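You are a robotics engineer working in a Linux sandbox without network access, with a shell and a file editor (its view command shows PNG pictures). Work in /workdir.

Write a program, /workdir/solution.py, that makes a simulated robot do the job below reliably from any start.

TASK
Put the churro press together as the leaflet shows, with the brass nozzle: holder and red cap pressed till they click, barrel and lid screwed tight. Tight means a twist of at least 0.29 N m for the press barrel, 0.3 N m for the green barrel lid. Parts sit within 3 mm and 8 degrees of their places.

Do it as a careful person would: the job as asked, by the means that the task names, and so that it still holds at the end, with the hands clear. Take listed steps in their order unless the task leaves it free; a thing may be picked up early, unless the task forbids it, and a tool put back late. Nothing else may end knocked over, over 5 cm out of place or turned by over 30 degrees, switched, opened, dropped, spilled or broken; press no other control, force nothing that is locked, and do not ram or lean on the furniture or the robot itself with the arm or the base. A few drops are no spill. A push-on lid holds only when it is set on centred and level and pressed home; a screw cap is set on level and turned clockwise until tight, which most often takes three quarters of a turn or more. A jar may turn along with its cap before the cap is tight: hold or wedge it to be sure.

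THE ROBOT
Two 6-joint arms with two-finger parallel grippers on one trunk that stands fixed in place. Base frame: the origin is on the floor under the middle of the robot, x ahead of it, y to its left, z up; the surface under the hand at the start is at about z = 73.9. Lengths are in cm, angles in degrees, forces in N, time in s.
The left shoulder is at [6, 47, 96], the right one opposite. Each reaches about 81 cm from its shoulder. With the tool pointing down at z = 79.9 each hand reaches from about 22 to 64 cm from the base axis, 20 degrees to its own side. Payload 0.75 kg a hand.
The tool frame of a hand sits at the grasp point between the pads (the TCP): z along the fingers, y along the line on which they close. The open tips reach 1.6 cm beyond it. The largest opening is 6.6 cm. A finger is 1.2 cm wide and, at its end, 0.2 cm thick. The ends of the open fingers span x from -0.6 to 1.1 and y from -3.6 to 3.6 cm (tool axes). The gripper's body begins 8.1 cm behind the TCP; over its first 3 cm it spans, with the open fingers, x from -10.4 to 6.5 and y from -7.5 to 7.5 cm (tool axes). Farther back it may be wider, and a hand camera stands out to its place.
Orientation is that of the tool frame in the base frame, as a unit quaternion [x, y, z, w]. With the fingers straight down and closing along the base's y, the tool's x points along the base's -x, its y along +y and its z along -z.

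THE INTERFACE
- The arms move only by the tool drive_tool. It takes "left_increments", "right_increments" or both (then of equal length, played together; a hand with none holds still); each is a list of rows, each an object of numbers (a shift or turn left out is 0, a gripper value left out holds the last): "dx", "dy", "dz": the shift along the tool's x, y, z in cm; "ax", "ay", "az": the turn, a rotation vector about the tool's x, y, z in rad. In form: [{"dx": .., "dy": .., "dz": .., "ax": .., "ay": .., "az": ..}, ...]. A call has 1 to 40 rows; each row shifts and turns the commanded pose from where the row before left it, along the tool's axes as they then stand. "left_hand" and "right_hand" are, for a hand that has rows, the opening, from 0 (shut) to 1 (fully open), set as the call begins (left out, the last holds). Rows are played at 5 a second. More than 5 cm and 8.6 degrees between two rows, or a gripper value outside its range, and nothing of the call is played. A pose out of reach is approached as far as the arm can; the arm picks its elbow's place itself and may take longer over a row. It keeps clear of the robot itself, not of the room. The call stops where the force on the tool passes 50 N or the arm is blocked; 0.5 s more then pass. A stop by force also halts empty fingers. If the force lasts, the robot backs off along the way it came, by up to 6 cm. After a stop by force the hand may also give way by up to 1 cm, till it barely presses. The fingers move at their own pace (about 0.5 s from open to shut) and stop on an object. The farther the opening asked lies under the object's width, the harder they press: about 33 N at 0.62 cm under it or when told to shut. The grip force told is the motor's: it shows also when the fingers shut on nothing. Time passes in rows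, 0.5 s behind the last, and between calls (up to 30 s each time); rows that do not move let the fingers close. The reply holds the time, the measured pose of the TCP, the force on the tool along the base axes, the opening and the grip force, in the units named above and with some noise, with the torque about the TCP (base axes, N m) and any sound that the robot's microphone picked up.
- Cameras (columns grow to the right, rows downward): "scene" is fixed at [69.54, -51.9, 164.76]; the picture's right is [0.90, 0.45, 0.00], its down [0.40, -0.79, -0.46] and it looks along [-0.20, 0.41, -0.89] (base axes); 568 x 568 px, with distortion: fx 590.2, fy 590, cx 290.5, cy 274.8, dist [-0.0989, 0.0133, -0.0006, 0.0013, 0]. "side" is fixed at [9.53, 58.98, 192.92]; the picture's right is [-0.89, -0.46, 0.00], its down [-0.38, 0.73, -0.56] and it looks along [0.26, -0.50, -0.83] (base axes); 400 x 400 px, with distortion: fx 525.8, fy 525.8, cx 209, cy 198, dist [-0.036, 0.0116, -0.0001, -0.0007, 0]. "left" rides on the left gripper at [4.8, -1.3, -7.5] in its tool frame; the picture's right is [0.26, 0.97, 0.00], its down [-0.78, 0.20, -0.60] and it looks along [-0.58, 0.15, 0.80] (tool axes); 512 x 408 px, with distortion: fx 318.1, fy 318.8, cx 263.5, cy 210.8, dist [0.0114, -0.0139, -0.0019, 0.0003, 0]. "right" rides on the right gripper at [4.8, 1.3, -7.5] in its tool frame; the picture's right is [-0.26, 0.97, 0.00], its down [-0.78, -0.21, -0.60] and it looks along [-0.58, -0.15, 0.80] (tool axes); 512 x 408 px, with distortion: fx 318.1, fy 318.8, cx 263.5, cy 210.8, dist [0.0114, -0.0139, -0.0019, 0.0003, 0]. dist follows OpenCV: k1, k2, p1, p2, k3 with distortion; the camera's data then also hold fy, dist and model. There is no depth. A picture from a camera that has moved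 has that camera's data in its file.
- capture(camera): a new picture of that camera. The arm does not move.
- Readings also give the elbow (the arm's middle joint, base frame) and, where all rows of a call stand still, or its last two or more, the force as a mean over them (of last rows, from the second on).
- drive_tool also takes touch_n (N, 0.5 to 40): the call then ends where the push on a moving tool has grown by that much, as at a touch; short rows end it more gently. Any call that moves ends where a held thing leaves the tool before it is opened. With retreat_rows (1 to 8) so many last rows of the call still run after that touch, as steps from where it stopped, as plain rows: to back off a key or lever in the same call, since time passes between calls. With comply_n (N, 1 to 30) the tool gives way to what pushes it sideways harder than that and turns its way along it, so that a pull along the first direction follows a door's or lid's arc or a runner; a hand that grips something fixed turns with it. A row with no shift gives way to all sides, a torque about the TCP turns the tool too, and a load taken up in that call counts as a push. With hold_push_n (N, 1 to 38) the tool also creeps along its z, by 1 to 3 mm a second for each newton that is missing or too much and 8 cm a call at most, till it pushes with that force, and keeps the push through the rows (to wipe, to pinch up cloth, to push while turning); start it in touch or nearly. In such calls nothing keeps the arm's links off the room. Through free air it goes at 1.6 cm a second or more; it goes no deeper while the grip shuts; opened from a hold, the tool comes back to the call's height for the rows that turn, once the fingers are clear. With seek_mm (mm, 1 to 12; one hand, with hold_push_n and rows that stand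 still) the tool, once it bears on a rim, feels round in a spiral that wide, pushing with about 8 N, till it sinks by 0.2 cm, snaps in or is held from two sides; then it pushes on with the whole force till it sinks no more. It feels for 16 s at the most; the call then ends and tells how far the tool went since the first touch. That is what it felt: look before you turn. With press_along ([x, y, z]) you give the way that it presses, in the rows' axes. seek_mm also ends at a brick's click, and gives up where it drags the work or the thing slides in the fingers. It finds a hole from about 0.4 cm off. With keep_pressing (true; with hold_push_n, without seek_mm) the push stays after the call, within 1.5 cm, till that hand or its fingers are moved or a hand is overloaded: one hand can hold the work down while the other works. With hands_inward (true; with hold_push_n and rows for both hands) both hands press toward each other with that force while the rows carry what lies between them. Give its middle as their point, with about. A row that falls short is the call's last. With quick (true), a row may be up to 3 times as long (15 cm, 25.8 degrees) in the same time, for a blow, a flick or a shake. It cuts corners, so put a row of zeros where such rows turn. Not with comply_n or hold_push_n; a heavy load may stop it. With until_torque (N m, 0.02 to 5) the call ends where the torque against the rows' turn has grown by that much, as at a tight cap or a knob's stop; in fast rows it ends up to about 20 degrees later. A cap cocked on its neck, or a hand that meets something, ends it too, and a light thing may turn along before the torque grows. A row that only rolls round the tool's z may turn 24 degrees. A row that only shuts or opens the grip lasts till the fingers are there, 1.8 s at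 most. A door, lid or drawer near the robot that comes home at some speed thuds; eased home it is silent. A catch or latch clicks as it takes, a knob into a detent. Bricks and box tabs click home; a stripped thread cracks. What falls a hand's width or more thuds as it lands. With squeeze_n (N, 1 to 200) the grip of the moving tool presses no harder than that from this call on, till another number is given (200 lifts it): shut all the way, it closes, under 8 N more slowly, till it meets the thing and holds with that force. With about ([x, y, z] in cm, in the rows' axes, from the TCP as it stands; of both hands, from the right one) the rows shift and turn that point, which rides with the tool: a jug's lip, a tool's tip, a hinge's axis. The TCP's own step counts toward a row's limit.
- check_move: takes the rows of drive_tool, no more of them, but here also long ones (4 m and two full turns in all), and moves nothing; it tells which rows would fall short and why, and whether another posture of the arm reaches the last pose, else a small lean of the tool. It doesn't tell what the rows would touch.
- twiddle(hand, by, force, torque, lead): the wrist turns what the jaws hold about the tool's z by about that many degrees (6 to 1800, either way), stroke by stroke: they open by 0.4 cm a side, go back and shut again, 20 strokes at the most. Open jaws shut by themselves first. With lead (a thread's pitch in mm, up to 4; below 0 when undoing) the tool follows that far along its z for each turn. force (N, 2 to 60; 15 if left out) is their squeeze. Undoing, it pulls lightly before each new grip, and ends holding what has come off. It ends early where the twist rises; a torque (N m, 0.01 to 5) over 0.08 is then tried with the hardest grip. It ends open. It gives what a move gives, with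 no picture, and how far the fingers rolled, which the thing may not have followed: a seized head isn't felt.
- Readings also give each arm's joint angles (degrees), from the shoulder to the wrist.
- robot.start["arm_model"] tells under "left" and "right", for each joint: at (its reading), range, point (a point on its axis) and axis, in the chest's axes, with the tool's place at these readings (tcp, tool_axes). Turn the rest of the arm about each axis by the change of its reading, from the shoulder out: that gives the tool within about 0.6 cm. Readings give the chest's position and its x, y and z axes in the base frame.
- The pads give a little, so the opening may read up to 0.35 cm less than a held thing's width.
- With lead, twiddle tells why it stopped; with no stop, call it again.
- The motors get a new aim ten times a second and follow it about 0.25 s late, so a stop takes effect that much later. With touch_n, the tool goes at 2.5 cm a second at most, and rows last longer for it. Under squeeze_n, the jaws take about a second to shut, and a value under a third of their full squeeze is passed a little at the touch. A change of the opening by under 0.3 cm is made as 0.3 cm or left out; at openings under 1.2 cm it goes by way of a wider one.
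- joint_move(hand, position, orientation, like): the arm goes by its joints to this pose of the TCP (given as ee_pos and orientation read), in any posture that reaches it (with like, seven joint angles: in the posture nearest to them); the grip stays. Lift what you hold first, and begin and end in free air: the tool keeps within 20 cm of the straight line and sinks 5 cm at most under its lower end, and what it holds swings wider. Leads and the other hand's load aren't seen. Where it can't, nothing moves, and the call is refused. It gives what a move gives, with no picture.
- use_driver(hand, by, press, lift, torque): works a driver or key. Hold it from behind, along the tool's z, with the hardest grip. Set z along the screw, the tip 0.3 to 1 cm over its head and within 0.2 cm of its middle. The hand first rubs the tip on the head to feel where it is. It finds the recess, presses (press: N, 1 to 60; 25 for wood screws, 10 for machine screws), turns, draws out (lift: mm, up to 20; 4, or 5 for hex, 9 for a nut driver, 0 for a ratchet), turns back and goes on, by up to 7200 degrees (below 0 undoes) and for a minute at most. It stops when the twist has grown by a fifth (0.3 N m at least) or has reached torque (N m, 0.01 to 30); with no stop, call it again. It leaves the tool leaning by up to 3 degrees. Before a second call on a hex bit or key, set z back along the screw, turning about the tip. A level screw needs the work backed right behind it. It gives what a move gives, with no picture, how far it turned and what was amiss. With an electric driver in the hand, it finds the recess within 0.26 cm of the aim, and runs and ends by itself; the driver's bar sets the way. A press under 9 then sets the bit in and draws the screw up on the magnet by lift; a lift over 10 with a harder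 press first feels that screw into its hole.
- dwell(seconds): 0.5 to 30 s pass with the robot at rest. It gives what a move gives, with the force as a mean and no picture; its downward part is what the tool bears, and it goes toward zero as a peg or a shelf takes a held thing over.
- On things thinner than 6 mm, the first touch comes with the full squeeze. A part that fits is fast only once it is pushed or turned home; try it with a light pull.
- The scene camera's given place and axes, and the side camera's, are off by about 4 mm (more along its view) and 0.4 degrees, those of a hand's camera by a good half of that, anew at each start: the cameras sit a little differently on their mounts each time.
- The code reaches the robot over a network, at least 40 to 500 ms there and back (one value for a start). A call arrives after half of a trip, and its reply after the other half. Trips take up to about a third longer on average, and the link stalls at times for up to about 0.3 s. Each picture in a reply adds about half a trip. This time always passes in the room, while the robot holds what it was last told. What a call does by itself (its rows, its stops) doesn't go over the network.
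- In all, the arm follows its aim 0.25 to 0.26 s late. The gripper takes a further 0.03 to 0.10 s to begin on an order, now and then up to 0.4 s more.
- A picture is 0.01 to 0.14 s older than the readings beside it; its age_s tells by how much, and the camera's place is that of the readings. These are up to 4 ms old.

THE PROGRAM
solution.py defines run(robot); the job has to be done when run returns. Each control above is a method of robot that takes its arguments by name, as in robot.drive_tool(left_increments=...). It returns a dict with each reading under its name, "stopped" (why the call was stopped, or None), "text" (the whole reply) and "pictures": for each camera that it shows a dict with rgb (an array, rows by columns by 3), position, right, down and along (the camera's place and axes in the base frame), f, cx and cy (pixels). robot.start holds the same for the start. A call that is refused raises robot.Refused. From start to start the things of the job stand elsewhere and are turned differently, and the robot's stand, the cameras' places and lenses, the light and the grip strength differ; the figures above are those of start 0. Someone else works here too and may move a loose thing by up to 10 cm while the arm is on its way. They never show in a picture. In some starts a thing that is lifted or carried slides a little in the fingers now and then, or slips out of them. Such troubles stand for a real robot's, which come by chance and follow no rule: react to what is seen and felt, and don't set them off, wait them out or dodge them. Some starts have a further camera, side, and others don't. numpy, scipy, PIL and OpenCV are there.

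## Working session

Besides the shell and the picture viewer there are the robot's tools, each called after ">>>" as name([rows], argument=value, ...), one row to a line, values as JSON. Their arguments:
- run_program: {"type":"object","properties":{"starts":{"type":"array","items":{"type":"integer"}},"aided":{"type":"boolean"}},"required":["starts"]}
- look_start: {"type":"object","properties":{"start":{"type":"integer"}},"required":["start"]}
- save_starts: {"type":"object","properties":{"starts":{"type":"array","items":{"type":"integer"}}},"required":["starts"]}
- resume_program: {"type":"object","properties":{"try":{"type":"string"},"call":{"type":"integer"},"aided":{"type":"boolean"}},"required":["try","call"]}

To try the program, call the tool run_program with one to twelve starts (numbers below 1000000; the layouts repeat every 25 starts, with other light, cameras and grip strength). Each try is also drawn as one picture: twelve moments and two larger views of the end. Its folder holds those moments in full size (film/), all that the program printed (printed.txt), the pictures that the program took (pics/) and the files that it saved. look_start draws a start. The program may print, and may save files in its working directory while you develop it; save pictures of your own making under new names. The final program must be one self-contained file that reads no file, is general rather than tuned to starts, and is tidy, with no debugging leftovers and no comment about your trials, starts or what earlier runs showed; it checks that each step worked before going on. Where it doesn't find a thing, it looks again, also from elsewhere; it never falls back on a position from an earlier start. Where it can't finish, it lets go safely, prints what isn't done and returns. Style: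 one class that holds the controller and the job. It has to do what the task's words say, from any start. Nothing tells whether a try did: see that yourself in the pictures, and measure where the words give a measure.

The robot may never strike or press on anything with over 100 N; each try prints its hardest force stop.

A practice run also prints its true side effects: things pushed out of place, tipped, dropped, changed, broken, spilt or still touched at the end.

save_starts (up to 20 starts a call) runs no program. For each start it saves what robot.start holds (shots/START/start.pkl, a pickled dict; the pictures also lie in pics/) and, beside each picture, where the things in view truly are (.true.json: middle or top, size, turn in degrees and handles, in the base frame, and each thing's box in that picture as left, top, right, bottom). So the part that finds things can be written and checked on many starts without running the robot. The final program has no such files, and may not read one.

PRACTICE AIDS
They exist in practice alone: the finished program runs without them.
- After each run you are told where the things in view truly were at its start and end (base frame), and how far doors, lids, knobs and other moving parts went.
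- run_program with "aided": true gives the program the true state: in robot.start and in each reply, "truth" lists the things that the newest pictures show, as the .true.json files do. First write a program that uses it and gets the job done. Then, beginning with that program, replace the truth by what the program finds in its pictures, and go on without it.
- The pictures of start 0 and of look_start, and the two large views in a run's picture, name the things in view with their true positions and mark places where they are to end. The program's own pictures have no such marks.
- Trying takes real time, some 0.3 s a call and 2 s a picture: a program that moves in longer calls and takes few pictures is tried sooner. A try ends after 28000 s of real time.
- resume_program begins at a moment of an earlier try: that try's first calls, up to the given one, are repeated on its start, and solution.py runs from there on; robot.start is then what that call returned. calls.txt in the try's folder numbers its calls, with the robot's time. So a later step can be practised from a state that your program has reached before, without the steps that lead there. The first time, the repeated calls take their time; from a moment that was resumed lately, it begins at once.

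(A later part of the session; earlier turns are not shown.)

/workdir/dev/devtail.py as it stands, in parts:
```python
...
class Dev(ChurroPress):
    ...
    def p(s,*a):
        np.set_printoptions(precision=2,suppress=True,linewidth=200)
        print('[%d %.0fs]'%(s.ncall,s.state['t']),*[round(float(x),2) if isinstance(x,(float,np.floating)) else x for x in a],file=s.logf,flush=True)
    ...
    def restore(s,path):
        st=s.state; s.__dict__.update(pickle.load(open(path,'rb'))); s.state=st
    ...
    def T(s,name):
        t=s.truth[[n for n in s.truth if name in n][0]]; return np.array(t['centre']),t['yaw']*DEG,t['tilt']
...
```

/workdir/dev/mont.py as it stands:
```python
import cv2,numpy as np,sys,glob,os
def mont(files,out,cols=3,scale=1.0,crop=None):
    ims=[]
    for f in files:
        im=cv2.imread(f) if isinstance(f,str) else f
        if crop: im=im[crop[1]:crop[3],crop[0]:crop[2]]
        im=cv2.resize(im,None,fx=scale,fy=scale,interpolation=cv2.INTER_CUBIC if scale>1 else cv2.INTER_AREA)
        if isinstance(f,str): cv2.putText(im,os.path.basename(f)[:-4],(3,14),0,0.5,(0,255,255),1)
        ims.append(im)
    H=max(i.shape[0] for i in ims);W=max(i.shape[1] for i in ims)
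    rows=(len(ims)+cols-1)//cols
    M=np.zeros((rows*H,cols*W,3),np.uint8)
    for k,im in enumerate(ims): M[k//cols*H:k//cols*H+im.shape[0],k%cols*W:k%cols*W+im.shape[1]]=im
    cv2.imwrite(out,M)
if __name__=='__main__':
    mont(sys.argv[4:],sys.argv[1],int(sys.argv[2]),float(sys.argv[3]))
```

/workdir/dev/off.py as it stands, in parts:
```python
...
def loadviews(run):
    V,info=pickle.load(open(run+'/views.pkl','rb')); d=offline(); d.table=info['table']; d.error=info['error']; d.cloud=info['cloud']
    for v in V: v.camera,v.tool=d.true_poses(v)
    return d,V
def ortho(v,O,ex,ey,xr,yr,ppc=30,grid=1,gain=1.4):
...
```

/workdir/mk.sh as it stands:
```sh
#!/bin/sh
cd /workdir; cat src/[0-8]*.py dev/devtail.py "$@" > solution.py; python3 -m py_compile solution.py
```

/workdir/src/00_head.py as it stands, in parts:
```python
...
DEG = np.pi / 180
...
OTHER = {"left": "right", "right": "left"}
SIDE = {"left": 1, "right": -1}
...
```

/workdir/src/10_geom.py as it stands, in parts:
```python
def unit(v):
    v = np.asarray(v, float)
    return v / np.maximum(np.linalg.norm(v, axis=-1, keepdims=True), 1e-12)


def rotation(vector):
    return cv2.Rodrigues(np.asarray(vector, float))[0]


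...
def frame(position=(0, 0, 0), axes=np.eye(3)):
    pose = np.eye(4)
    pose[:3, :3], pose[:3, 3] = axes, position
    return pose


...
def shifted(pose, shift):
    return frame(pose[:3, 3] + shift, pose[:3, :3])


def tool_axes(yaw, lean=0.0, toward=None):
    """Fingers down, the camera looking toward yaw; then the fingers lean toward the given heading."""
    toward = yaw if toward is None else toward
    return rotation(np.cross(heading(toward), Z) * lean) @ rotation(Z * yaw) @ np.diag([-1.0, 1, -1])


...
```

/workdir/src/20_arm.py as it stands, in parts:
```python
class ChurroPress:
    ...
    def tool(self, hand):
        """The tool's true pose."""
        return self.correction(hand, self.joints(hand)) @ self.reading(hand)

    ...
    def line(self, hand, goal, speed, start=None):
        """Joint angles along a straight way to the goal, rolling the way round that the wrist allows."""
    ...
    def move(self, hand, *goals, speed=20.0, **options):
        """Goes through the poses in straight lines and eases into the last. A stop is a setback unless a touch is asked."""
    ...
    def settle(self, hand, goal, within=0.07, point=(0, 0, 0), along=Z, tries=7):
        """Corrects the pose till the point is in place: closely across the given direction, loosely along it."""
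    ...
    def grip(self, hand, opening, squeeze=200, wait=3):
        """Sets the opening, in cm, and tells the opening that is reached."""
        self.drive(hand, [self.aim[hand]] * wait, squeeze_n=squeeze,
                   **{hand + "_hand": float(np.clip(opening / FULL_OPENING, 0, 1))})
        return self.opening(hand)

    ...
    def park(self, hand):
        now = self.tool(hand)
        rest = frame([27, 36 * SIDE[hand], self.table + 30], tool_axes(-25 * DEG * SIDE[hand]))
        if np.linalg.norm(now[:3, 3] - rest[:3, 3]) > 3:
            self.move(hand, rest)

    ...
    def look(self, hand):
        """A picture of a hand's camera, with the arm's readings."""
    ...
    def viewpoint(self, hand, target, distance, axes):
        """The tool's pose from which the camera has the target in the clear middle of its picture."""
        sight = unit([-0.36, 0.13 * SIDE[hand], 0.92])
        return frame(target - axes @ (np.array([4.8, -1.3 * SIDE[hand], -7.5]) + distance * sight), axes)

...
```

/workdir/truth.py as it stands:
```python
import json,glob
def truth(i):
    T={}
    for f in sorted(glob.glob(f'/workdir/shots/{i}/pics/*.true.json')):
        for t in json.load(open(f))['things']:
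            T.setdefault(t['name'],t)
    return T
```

View /workdir/pics/m1.png

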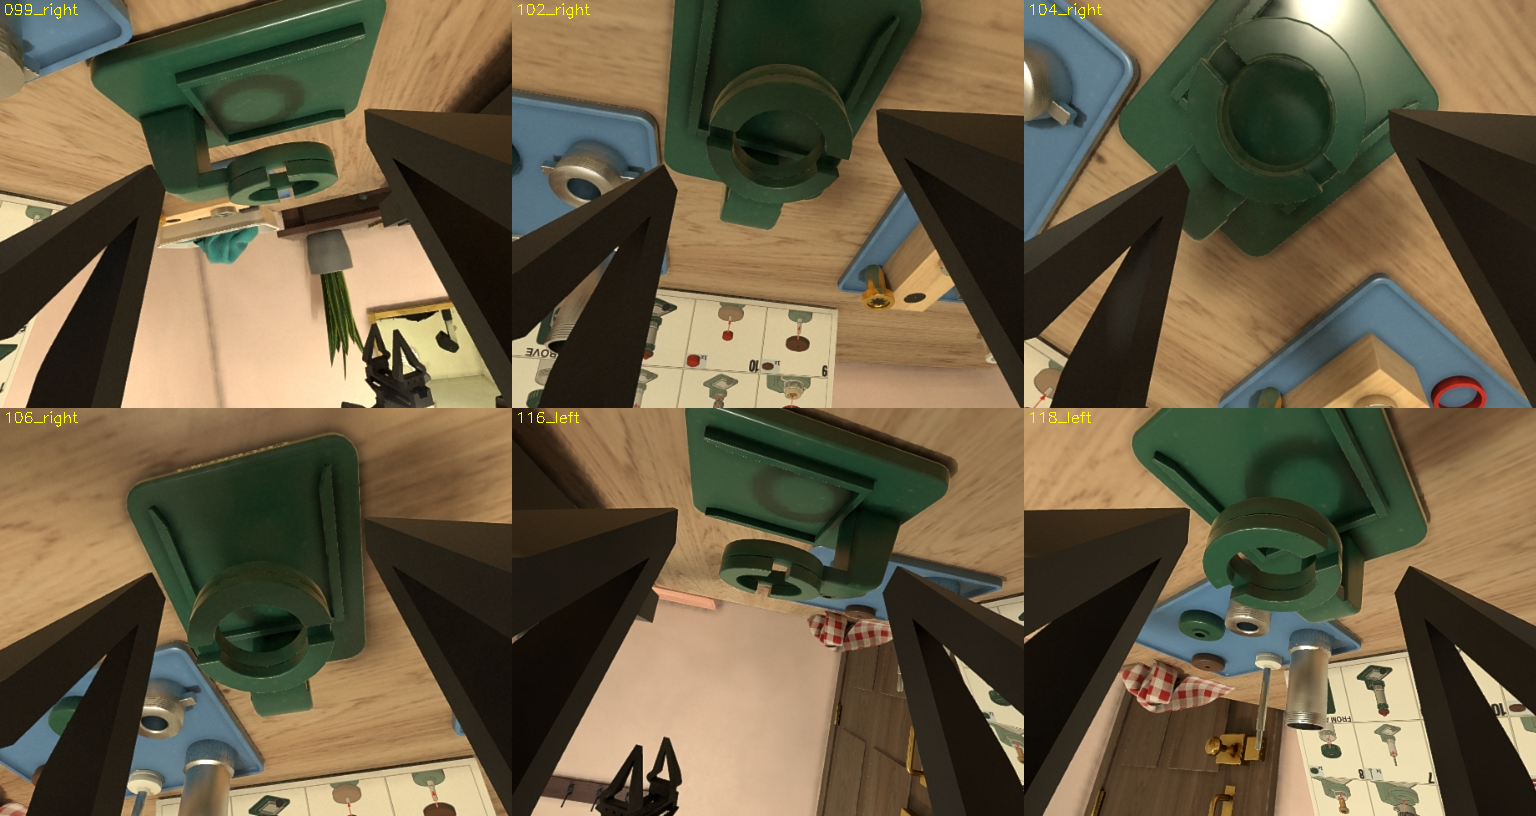

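View /workdir/pics/m2.png

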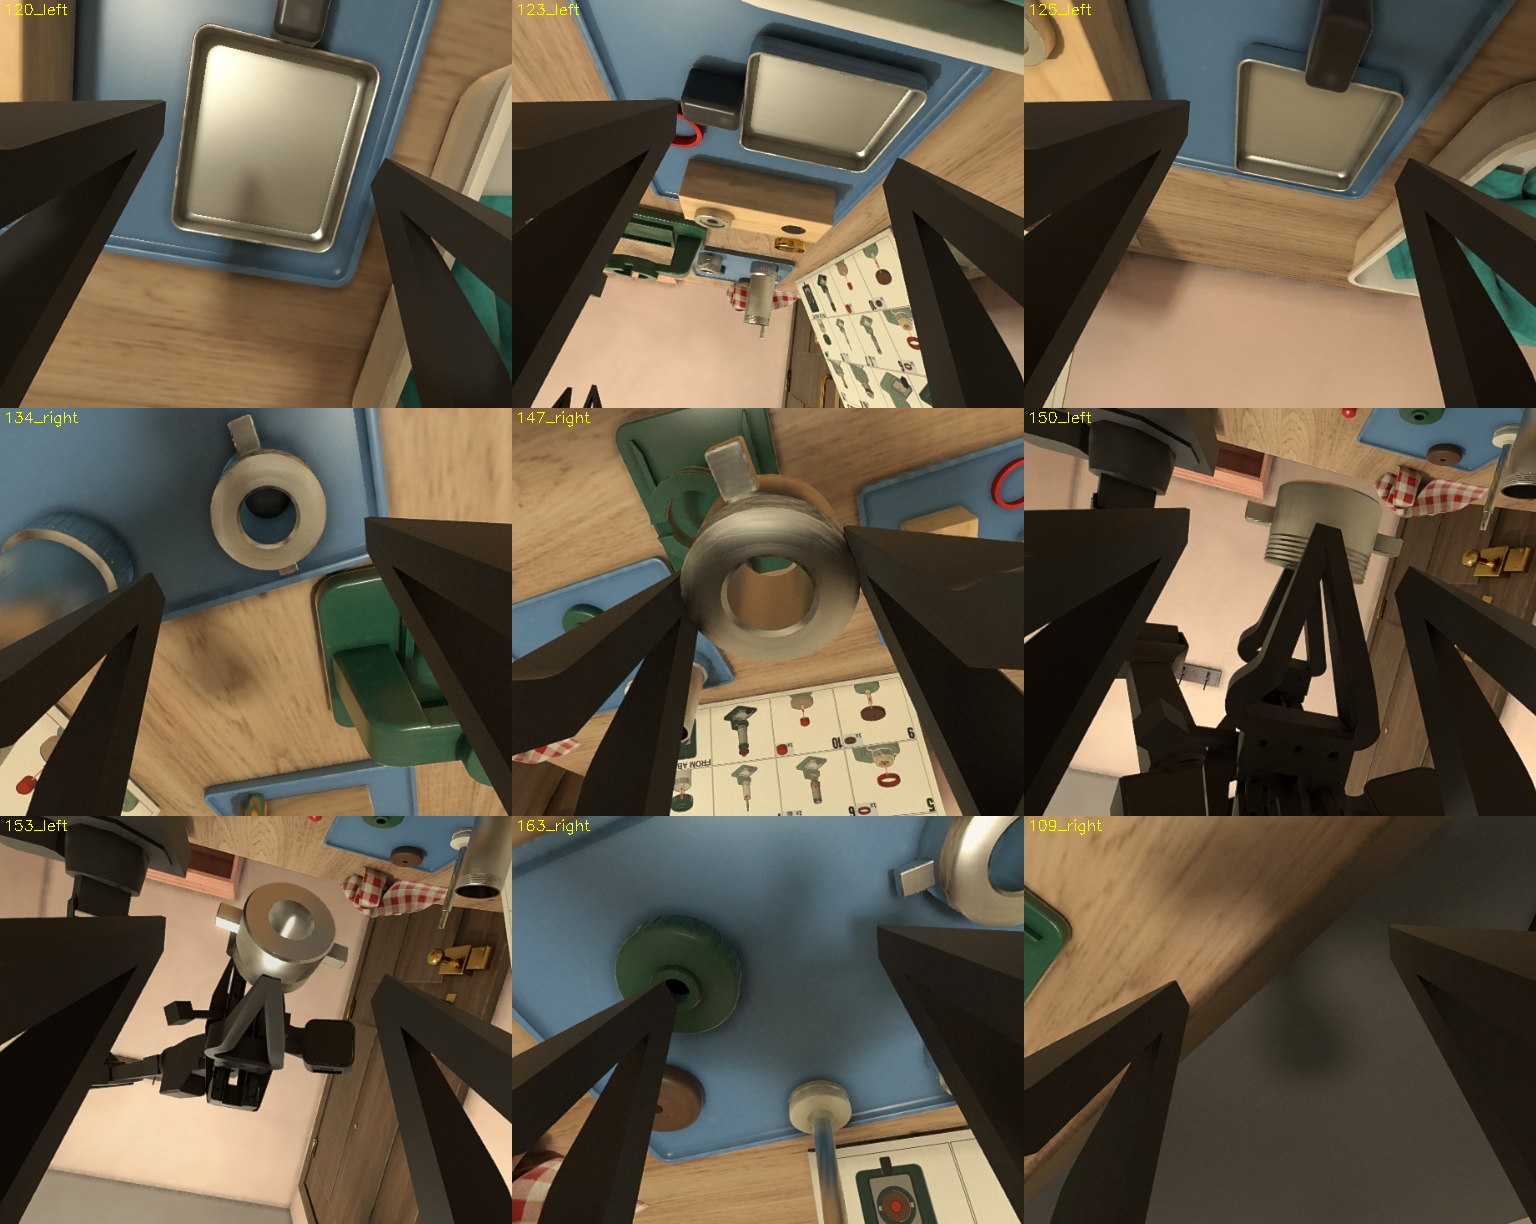

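```bash
cd /workdir; cat > dev/e8.py <<'EOF'
def experiment(d):
    d.restore('/workdir/runs/010_start0/ck_98.pkl')
    t=d.table
    def see(h,target,dist,axes,tag,via=True):
        G=d.viewpoint(h,np.array(target),dist,axes)
        if via: d.move(h,shifted(d.tool(h),max(0,t+22-d.tool(h)[2,3])*Z),shifted(G,max(0,t+22-G[2,3])*Z),G)
        else: d.move(h,G)
        d.tag=tag; d.look(h)
    for name,h,dz,yaw,lean in(('lid','right',.5,0,0),('disc','right',.9,10,0),('end cap','right',.9,0,0),('press barrel','right',4,28,22),('plunger','right',4,20,22),('brass','left',2.2,-20,20),('seal','left',1.15,0,0)):
      try:
        o=OTHER[h]; s=SIDE[h]
        for k in range(3):
            c=np.array(d.truth['plunger']['centre']) if name=='plunger' else d.T(name)[0]
            G=frame(c+dz*Z,tool_axes(yaw*DEG,lean*DEG)); up=shifted(G,[-5,0,max(t+24-G[2,3],8)])
            d.move(h,up,shifted(G,-4*G[:3,2]+2*Z)); d.settle(h,shifted(G,-4*G[:3,2]+2*Z),.15); d.tag=name+' above'; d.look(h)
            c2=np.array(d.truth['plunger']['centre']) if name=='plunger' else d.T(name)[0]
            if np.linalg.norm(c-c2)<.3: break
            d.p('moved',c,c2)
        d.move(h,G,speed=3); d.settle(h,G,.1,tries=3); w=d.grip(h,0,3 if name=='seal' else 200,8); d.p(name,'width',w,d.state[h+'_grip_force'])
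        d.move(h,shifted(G,3*Z),speed=5); d.move(h,shifted(up,4*Z),speed=12)
        C=np.array([33,0,t+(33 if dz==4 else 27)])
        H=frame(C,tool_axes(0,lean*DEG,0)); d.move(h,H,speed=12); d.tag=name+' held'; d.look(h); d.p(d.tool(h)[:3,3],d.T(name) if name!='plunger' else d.truth['plunger'])
        see(o,C-dz*Z,25 if dz==4 else 16,tool_axes(s*90*DEG,62*DEG),name+' side',False)
        d.move(h,frame(C,rotation(-s*X*60*DEG)@H[:3,:3]),speed=12); 
        see(o,C+rotation(-s*X*60*DEG)@(-Z*(2*dz+1 if dz==4 else dz)),17,tool_axes(s*90*DEG,62*DEG),name+' under',False)
        d.park(o); d.move(h,H,shifted(up,4*Z),shifted(G,3*Z),speed=12); d.move(h,shifted(G,.1*Z),speed=2); d.grip(h,6.6); d.move(h,shifted(G,-4*G[:3,2]+2*Z),up); d.park(h)
      except Setback as e:
        d.p(name,e); d.grip(h,6.6); d.move(h,shifted(d.tool(h),[-2,0,10])); d.park(h)
EOF
./mk.sh dev/e8.py
```

```text
(no output)
```

>>> resume_program(try="runs/010_start0", call=98, aided=true)

```text
start 0: the program ran to its end; ended at 636 s after 150 calls; force stops 1, the hardest at 50 N; side effects: none; picture: runs/011_start0/film.png
truly, at the start (base frame, cm): green press stand middle [51.1, -4.9, 78.3], turned -89.0 degrees; drip pan middle [51.0, 27.7, 75.9], turned -87.0 degrees; brass star nozzle middle [55.9, 10.4, 76.9], turned -100.0 degrees; red seal ring middle [42.8, 22.1, 75.0], turned -87.0 degrees; plunger middle [61.0, -28.7, 81.4], turned -77.0 degrees; wooden palm disc middle [57.3, -38.7, 75.3], turned -110.0 degrees; nozzle holder middle [47.0, -19.6, 76.2], turned -86.0 degrees; press barrel middle [57.9, -18.9, 80.3], turned -86.0 degrees; green barrel lid middle [47.6, -28.6, 75.6], turned -86.0 degrees; red end cap middle [39.5, -36.3, 74.7], turned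 -8.0 degrees; plain steel nozzle middle [47.1, 14.1, 77.1], turned -87.0 degrees; nozzle tray middle [49.7, 20.8, 76.2], turned -87.0 degrees; plunger tray middle [53.1, -28.7, 74.5], turned -86.0 degrees; red napkin middle [62.8, -56.5, 76.4], its own corners [[54.2, -50.7, 74.0], [55.4, -61.0, 74.0], [63.2, -66.1, 71.8], [73.3, -48.4, 74.0]], 29% lying open
truly, at the end (base frame, cm): green press stand middle [37.3, -7.3, 78.3], turned -92.0 degrees; drip pan middle [51.3, 28.8, 75.9], turned -86.0 degrees; brass star nozzle middle [38.5, 12.8, 76.3], turned -48.0 degrees; red seal ring middle [43.2, 23.2, 75.0], turned -86.0 degrees; plunger middle [61.2, -28.5, 81.4], turned -84.0 degrees; wooden palm disc middle [52.5, -36.7, 75.3], turned -111.0 degrees; nozzle holder middle [46.9, -19.9, 76.2], turned -86.0 degrees; press barrel middle [58.0, -18.9, 80.3], turned -89.0 degrees; green barrel lid middle [47.4, -28.7, 75.6], turned -82.0 degrees; red end cap middle [39.4, -36.3, 74.7], turned -8.0 degrees; plunger tray middle [53.1, -29.0, 74.5], turned -86.0 degrees
```

```bash
cd /workdir; cat runs/011_start0/dev.txt | cut -c1-260; ls runs/011_start0/pics/*.png | wc -l; python3 dev/mont.py pics/m1.png 4 0.95 $(ls runs/011_start0/pics/*.png | head -16);  python3 dev/mont.py pics/m2.png 4 0.95 $(ls runs/011_start0/pics/*.png | tail -n +17)
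```

```text
[107 259s] lid width 5.67 32.6
[111 268s] [ 33.24   0.08 100.53] (array([ 33. ,   0.2, 100. ]), -1.4835298641951802, 1)
[126 305s] moved [ 57.4 -38.9  75.3] [ 52.6 -36.9  75.3]
[131 316s] disc width 5.47 33.4
[135 326s] [ 33.3    0.18 100.32] (array([33. ,  0.2, 99.5]), -2.0943951023931953, 1)
[153 371s] end cap width 2.07 33.1
[157 381s] [ 33.16   0.2  100.03] (array([32.8,  0.2, 99.2]), -0.13962634015954636, 1)
[174 424s] press barrel width 4.87 33.1
[178 432s] [ 33.04   0.39 106.7 ] (array([ 32.9,   0.4, 102.6]), -1.9722220547535925, 0)
[196 476s] plunger width 1.09 33.4
[200 485s] [ 32.98   0.33 106.38] {'name': 'plunger', 'centre': [32.7, 0.3, 102.2], 'size': [4.1, 4.1, 13.7], 'yaw': -100.0, 'tilt': 1, 'foot_top_z': [95.3, 109.1]}
[220 535s] brass width 3.5 33.3
[224 543s] [ 33.    -0.23 100.62] (array([33.7, -0.1, 97.3]), -1.413716694115407, 1)
[231 558s]    >> drive_tool {} ["left hand out of reach, approached as far as the arm can: row 2 (row 2: the arm can't take that pose from this posture; short by 0.2 cm and 6.0 degrees)"]
[233 572s]    >> drive_tool {} ['stops so far: 1, the hardest at 50 N', 'stopped in row 23 (left hand): the force on the tool passed its limit at 50 N (the readings are from after the stop); the commanded pose is now the measured one']
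[233 572s] brass the left arm stopped: stopped in row 23 (left hand): the force on the tool passed its limit at 50 N (the readings are from after the stop); the commanded pose is now the measured one
[234 574s]    >> drive_tool {'squeeze_n': 200, 'left_hand': 1.0} ['stops so far: 1, the hardest at 50 N']
[235 576s]    >> drive_tool {} ['stops so far: 1, the hardest at 50 N']
[236 580s]    >> drive_tool {} ['stops so far: 1, the hardest at 50 N']
[237 584s]    >> drive_tool {} ['stops so far: 1, the hardest at 50 N']
[238 593s]    >> drive_tool {} ['left hand out of reach, approached as far as the arm can: row 40 (row 40: joint 5 at its end (1 is at the shoulder); short by 0.5 cm and 1.0 degrees)', 'stops so far: 1, the hardest at 50 N']
[239 594s]    >> drive_tool {} ['left hand out of reach, approached as far as the arm can: row 2 (row 2: joint 5 at its end (1 is at the shoulder); short by 0.6 cm and 1.0 degrees)', 'stops so far: 1, the hardest at 50 N']
[240 595s]    >> drive_tool {} ['left hand out of reach, approached as far as the arm can: row 2 (row 2: joint 5 at its end (1 is at the shoulder); short by 0.5 cm and 1.0 degrees)', 'stops so far: 1, the hardest at 50 N']
[241 604s]    >> drive_tool {} ['stops so far: 1, the hardest at 50 N']
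[242 613s]    >> drive_tool {} ['stops so far: 1, the hardest at 50 N']
[243 622s]    >> drive_tool {} ['stops so far: 1, the hardest at 50 N']
[244 624s]    >> drive_tool {} ['stops so far: 1, the hardest at 50 N']
[244 624s] seal the left arm can't reach [43.2 23.2 82.2]
[245 626s]    >> drive_tool {'squeeze_n': 200, 'left_hand': 1.0} ['stops so far: 1, the hardest at 50 N']
[246 628s]    >> drive_tool {} ['stops so far: 1, the hardest at 50 N']
[247 634s]    >> drive_tool {} ['left hand out of reach, approached as far as the arm can: row 27 (row 27: joint 4 at its end (1 is at the shoulder); short by 1.1 cm and 3.0 degrees)', 'stops so far: 1, the hardest at 50 N']
[248 636s]    >> drive_tool {} ['left hand out of reach, approached as far as the arm can: row 2 (row 2: joint 4 at its end (1 is at the shoulder); short by 3.0 cm and 6.0 degrees)', 'stops so far: 1, the hardest at 50 N']
25
```

View /workdir/pics/m1.png

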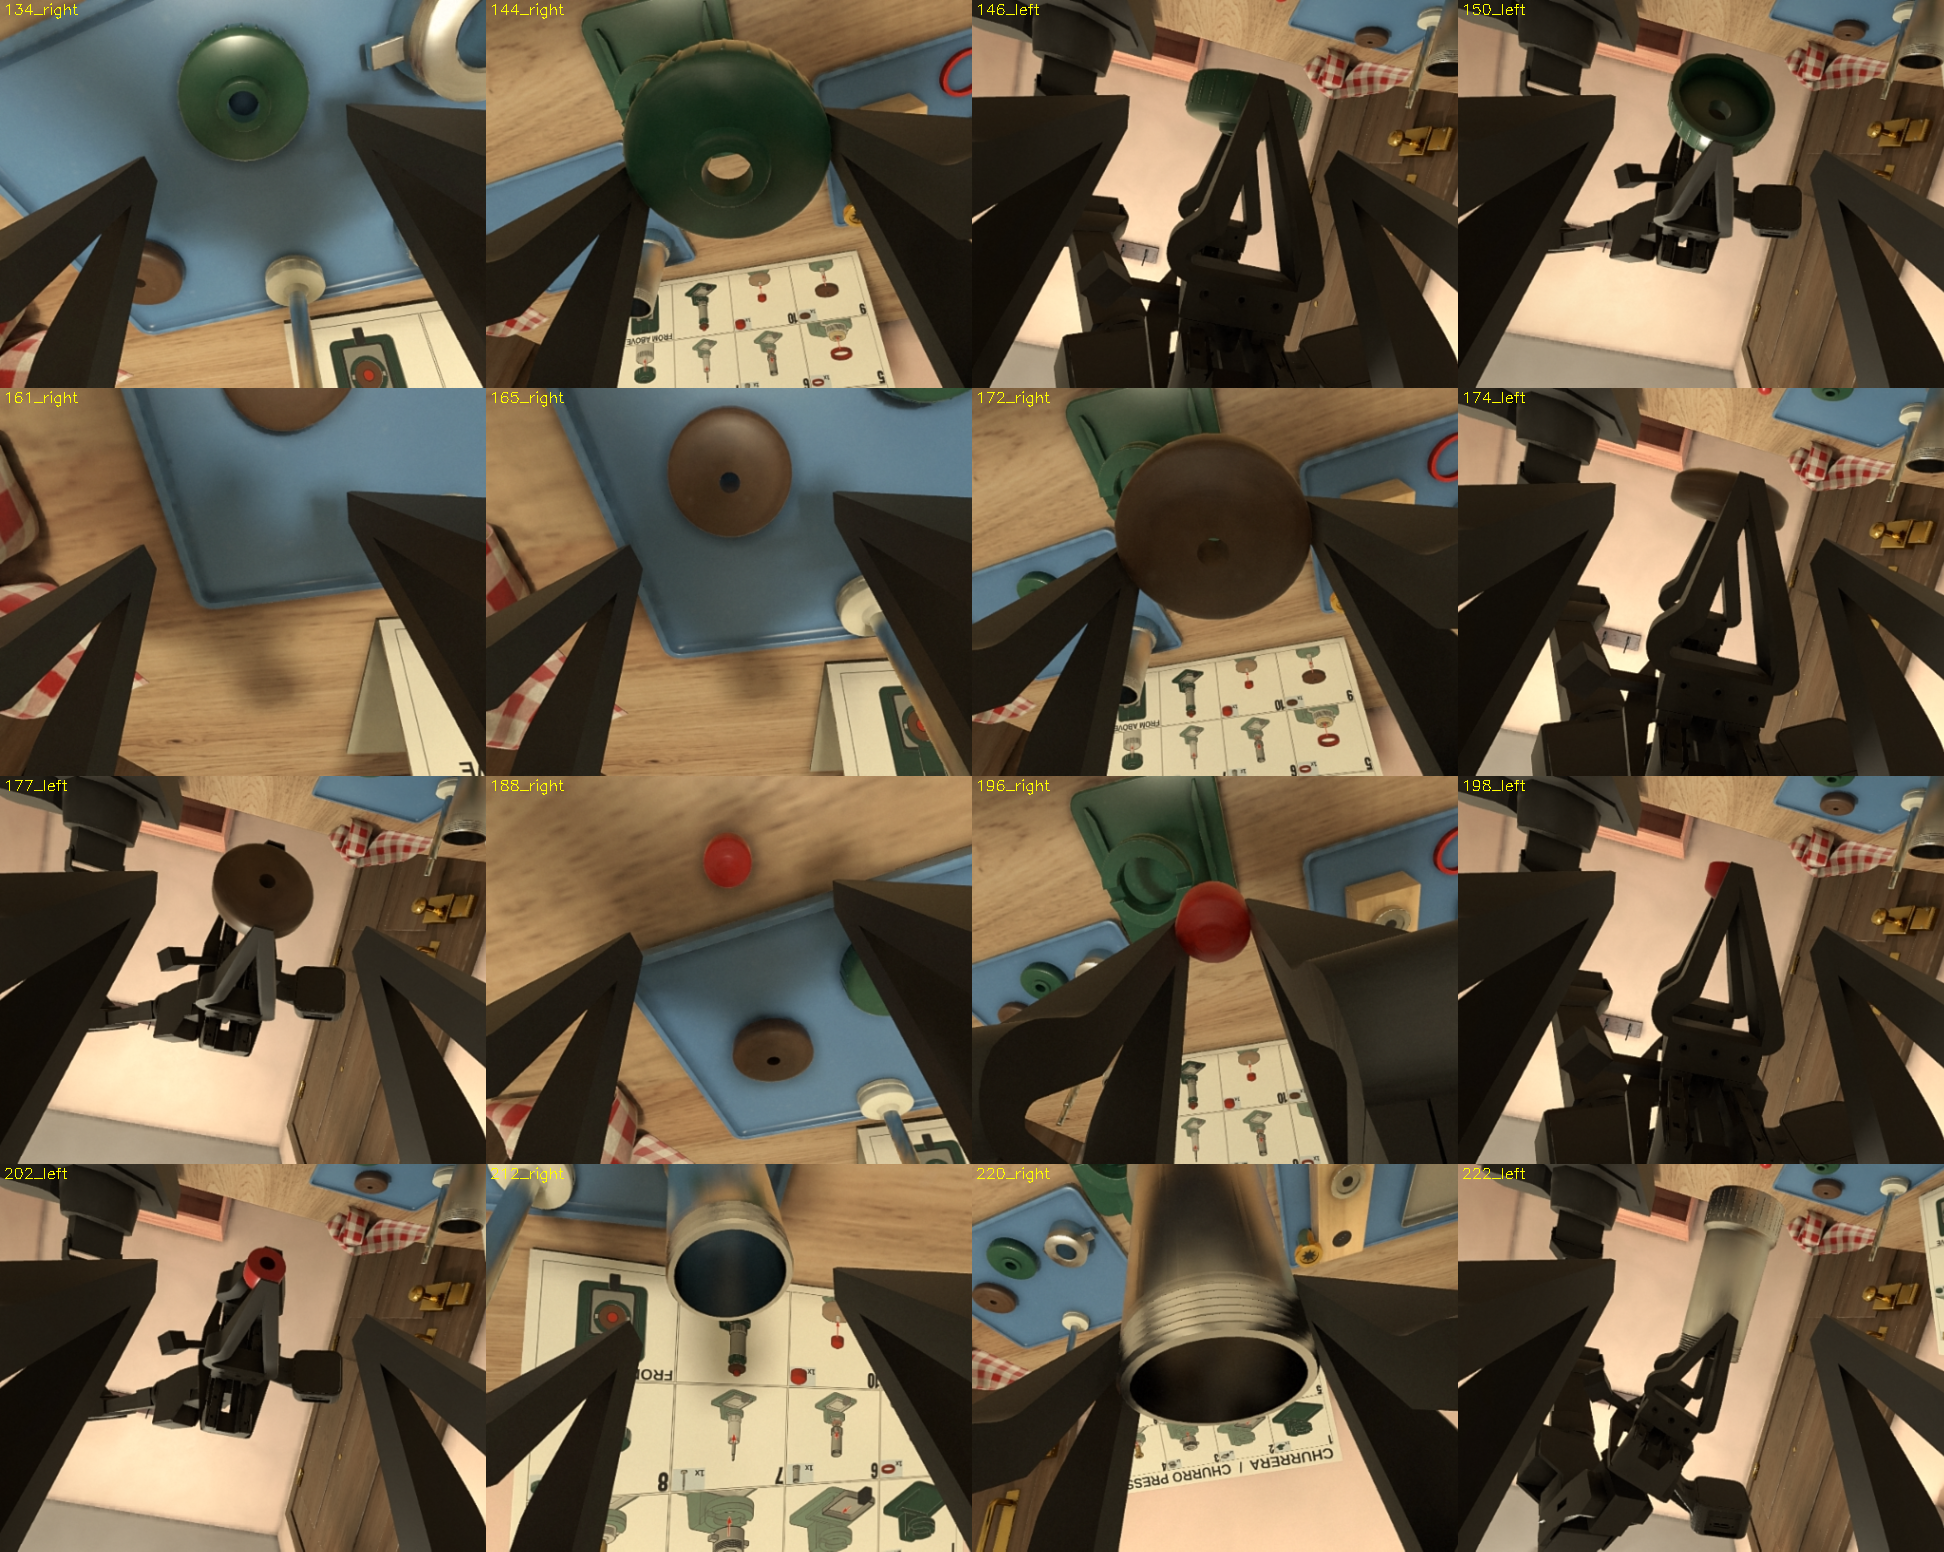

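View /workdir/pics/m2.png

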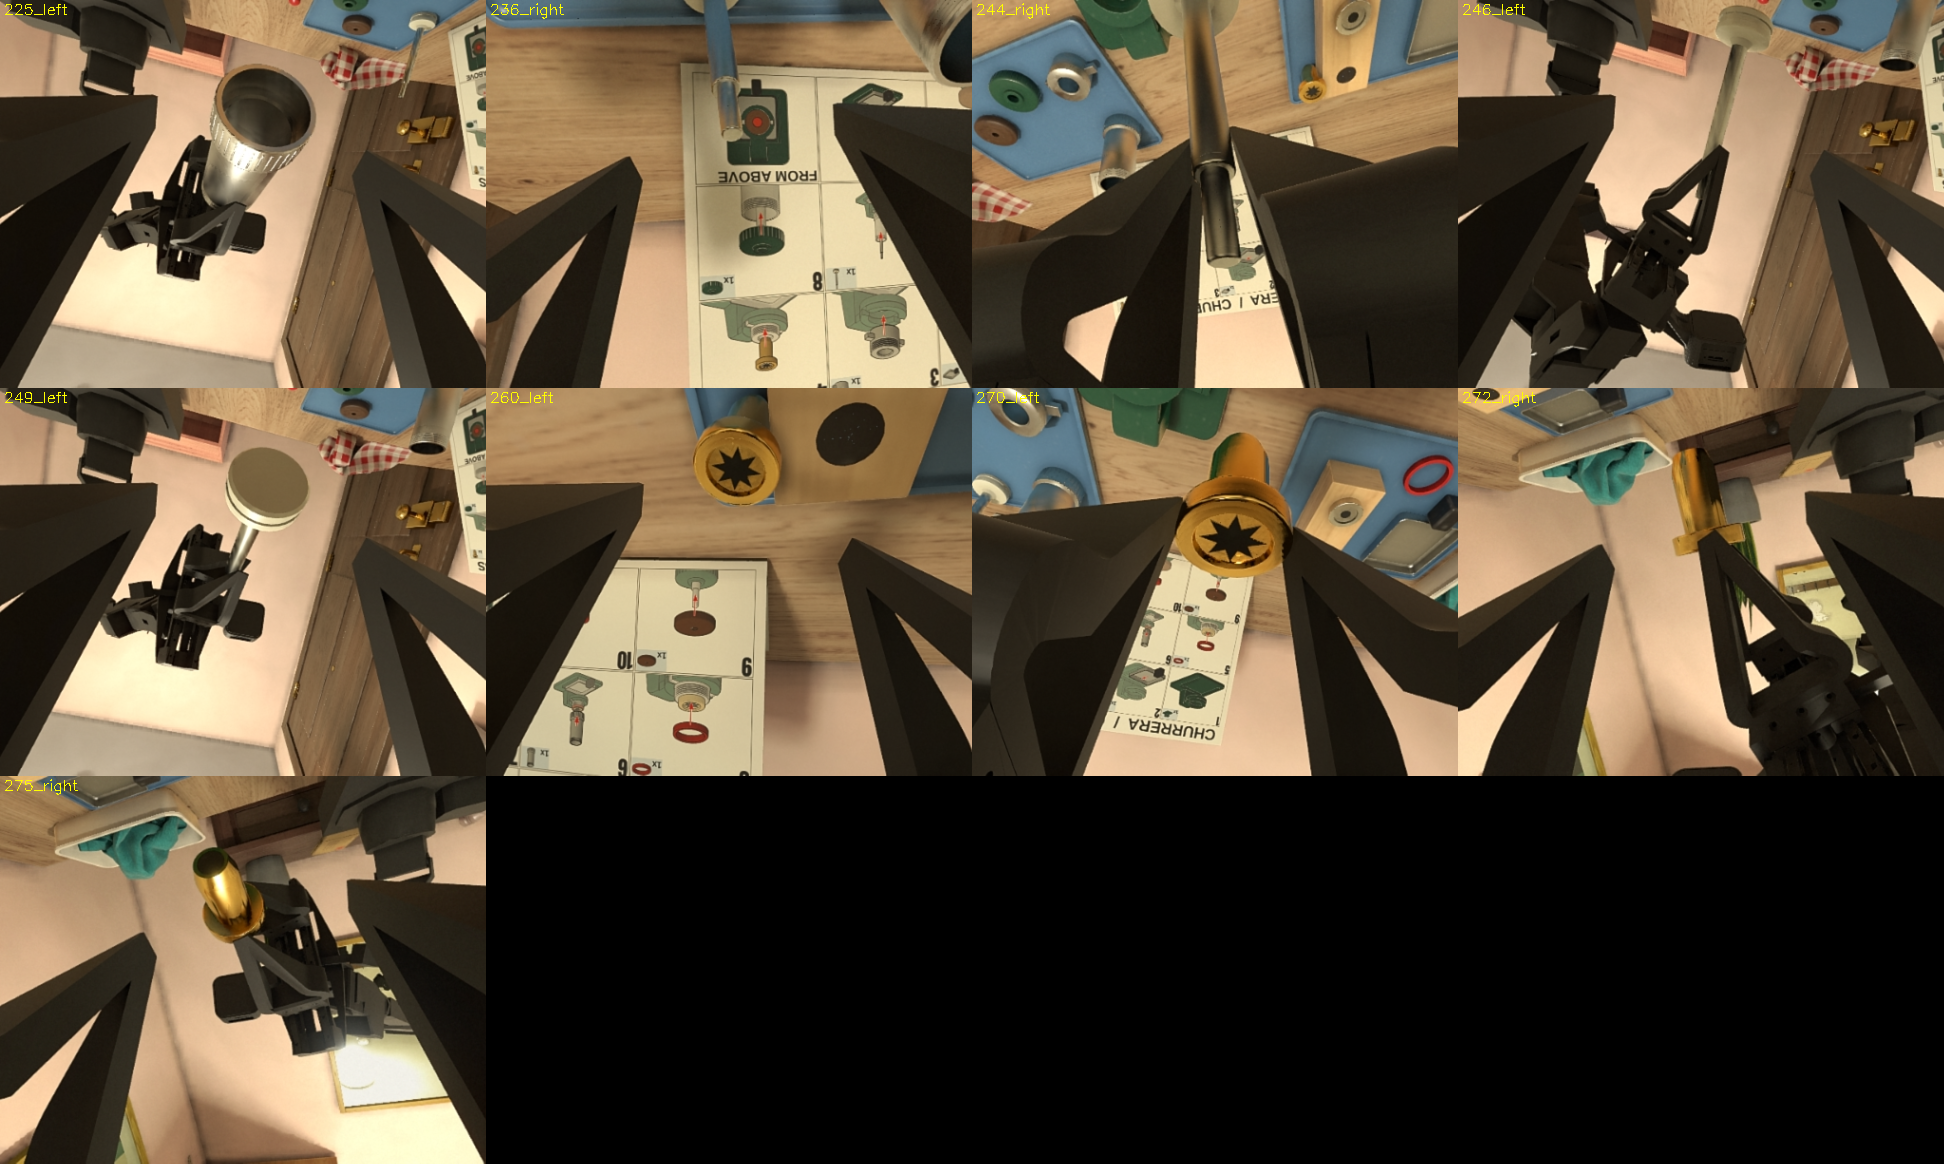

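```bash
cd /workdir; cat > /tmp/a.py <<'EOF'
exec(open('/workdir/dev/off.py').read())
d,V=loadviews('runs/011_start0'); d2,V2=loadviews('runs/010_start0'); V=V+V2
def tr(v,n): 
    t=v.truth['plunger'] if n=='plunger' else v.truth[[k for k in v.truth if n in k][0]]
    return np.array(t['centre']),t
ims=[]
for v in V:
    if v.tag.endswith('side'):
        n=v.tag[:-5]; c,t=tr(v,n); print(n,t['size'],c, np.degrees(np.arcsin(unit(c-v.camera[:3,3])[2])))
        s=unit((c-v.camera[:3,3])*[1,1,0]); ex=np.cross(s,Z); h=t['size'][2]/2+1
        im=ortho(v,c,ex,Z,(-4,4),(-h,h),60 if h<4 else 60,1,1.8); ims.append(im)
a=[i for i in ims if i.shape[0]<500]; b=[i for i in ims if i.shape[0]>=500]
mont(a,'pics/m1.png',3); mont(b,'pics/m2.png',3)
EOF
python3 /tmp/a.py
```

```text
lid [5.8, 5.8, 2.1] [ 33.    0.2 100. ] -9.07755595395932
disc [5.6, 5.6, 1.6] [33.   0.2 99.5] -8.822780923315229
end cap [2.2, 2.2, 1.6] [32.8  0.2 99.2] -9.708371593862696
press barrel [5.7, 5.7, 11.5] [ 32.9   0.4 102.6] -7.790163474457816
plunger [4.1, 4.1, 13.7] [ 32.7   0.3 102.2] -8.471373042320648
brass [3.6, 3.6, 4.7] [33.7 -0.1 97.3] -9.043726063505842
holder [7.2, 4.8, 3.4] [33.4  0.  99.1] -8.188275737544421
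```

View /workdir/pics/m1.png

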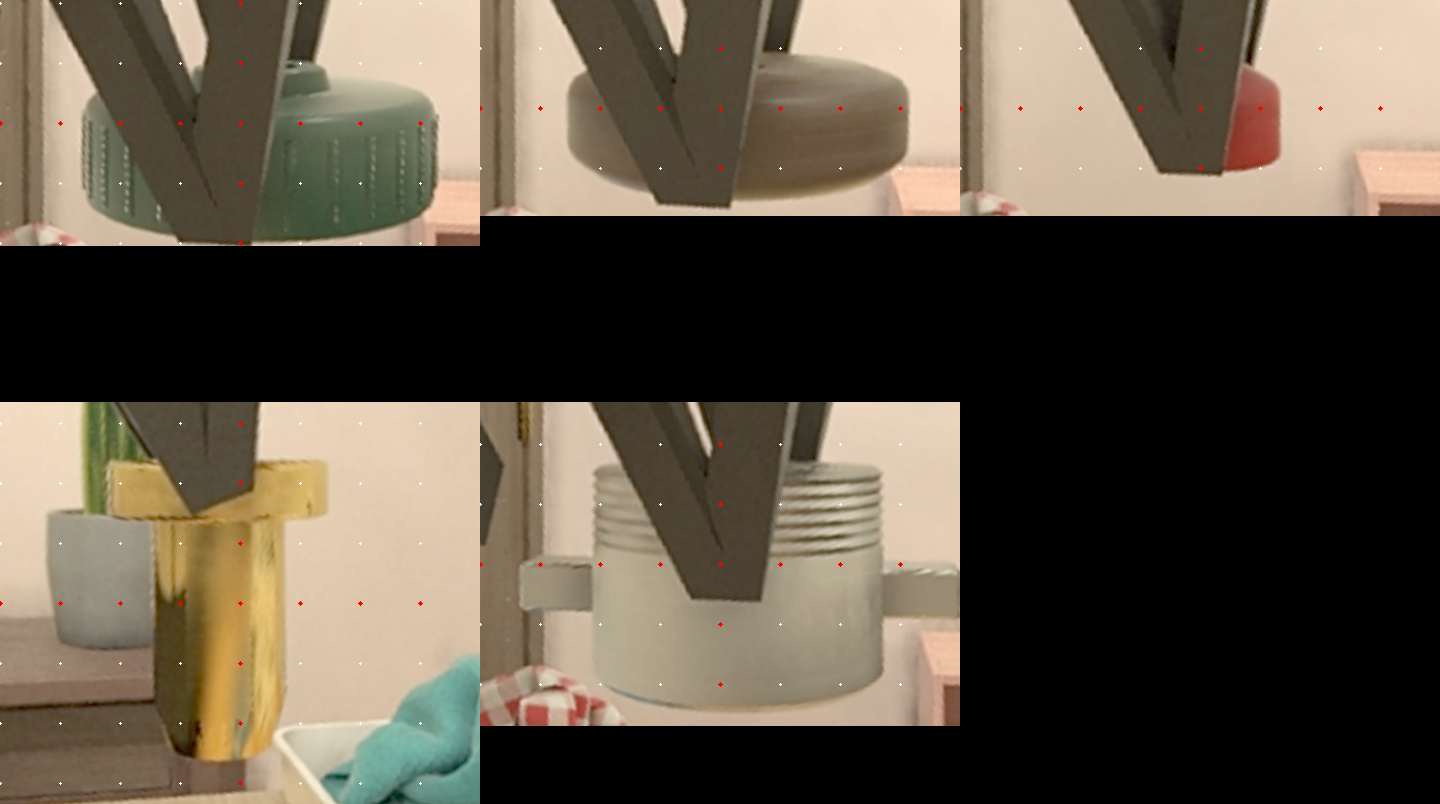

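View /workdir/pics/m2.png

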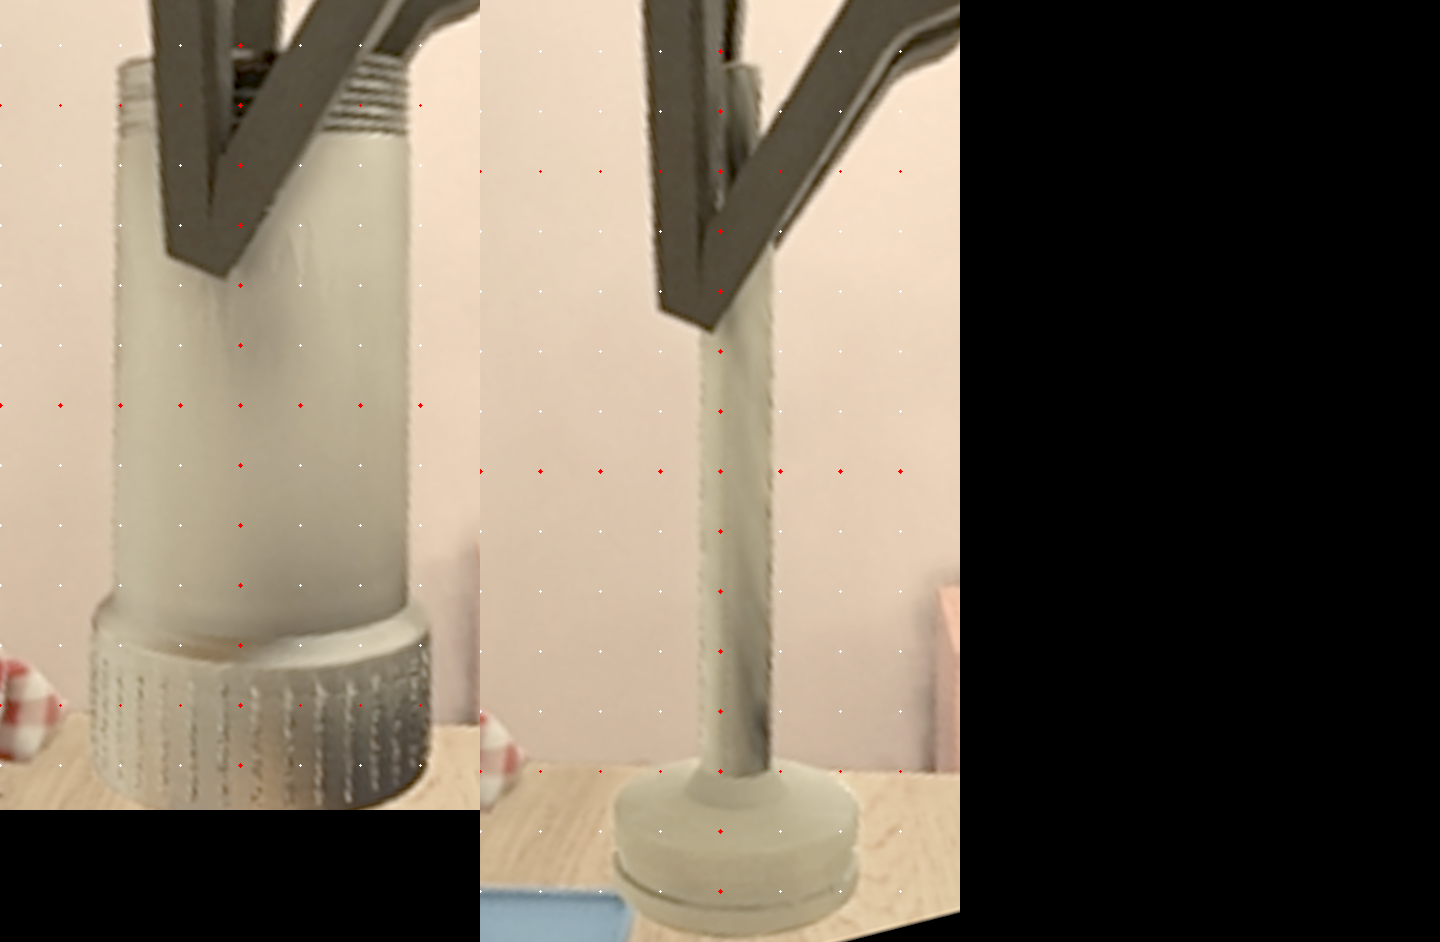

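```bash
cd /workdir; cat > /tmp/a.py <<'EOF'
import sys; sys.path.insert(0,'/workdir'); sys.path.insert(0,'/workdir/dev')
from truth import truth; import numpy as np,cv2; from mont import mont
ims=[]; k=3.3
def P(p): return (int((65-p[1])*k*0.93),int((75-p[0])*k))
for i in range(25):
    T=truth(i); T2=truth(i+25) if i<15 else {}
    for n in T2: T.setdefault(n,T2[n])
    im=np.full((int(62*k),int(120*k*.93),3),255,np.uint8)
    for x in(16.5,30,40):cv2.line(im,P((x,70)),P((x,-70)),(200,200,200),1)
    cv2.line(im,P((10,0)),P((80,0)),(200,200,200),1)
    for n,t in sorted(T.items(),key=lambda a:-a[1].get('size',[0])[0]):
        if 'size' not in t or 'yaw' not in t: continue
        c=np.array(t['centre']);s=t['size'];a=np.radians(t['yaw']);ex=np.array([np.cos(a),np.sin(a),0]);ey=np.array([-np.sin(a),np.cos(a),0])
        col={'tray':(255,120,0),'stand':(0,130,0),'pan':(90,90,90),'brass':(0,170,230),'seal':(0,0,255),'cap':(0,0,255),'lid':(0,130,0),'disc':(20,60,120),'barrel':(0,0,0),'plunger':(200,0,200),'holder':(160,160,0)}
        cc=next((v for kk,v in col.items() if kk in n),(150,150,150))
        if abs(s[0]-s[1])>.3: cv2.polylines(im,[np.array([P(c+u*ex*s[0]/2+v*ey*s[1]/2) for u,v in((1,1),(1,-1),(-1,-1),(-1,1))])],1,cc,1)
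        else: cv2.circle(im,P(c),int(s[0]/2*k),cc,-1 if t.get('tilt',0)>30 else 1)
        if 'stand' in n or 'pan' in n: cv2.line(im,P(c),P(c-ey*8),cc,2)
    cv2.putText(im,str(i),(3,15),0,.5,(0,0,0),1); cv2.rectangle(im,(0,0),(im.shape[1]-1,im.shape[0]-1),(0,0,0),1); ims.append(im)
mont(ims,'pics/m1.png',5)
print(list(truth(0).keys()))
EOF
python3 /tmp/a.py
```

```text
['green press stand', 'drip pan', 'brass star nozzle', 'red seal ring', 'plunger', 'wooden palm disc', 'nozzle holder', 'press barrel', 'green barrel lid', 'red end cap', 'plain steel nozzle', 'nozzle tray', 'plunger tray', 'red napkin']
```

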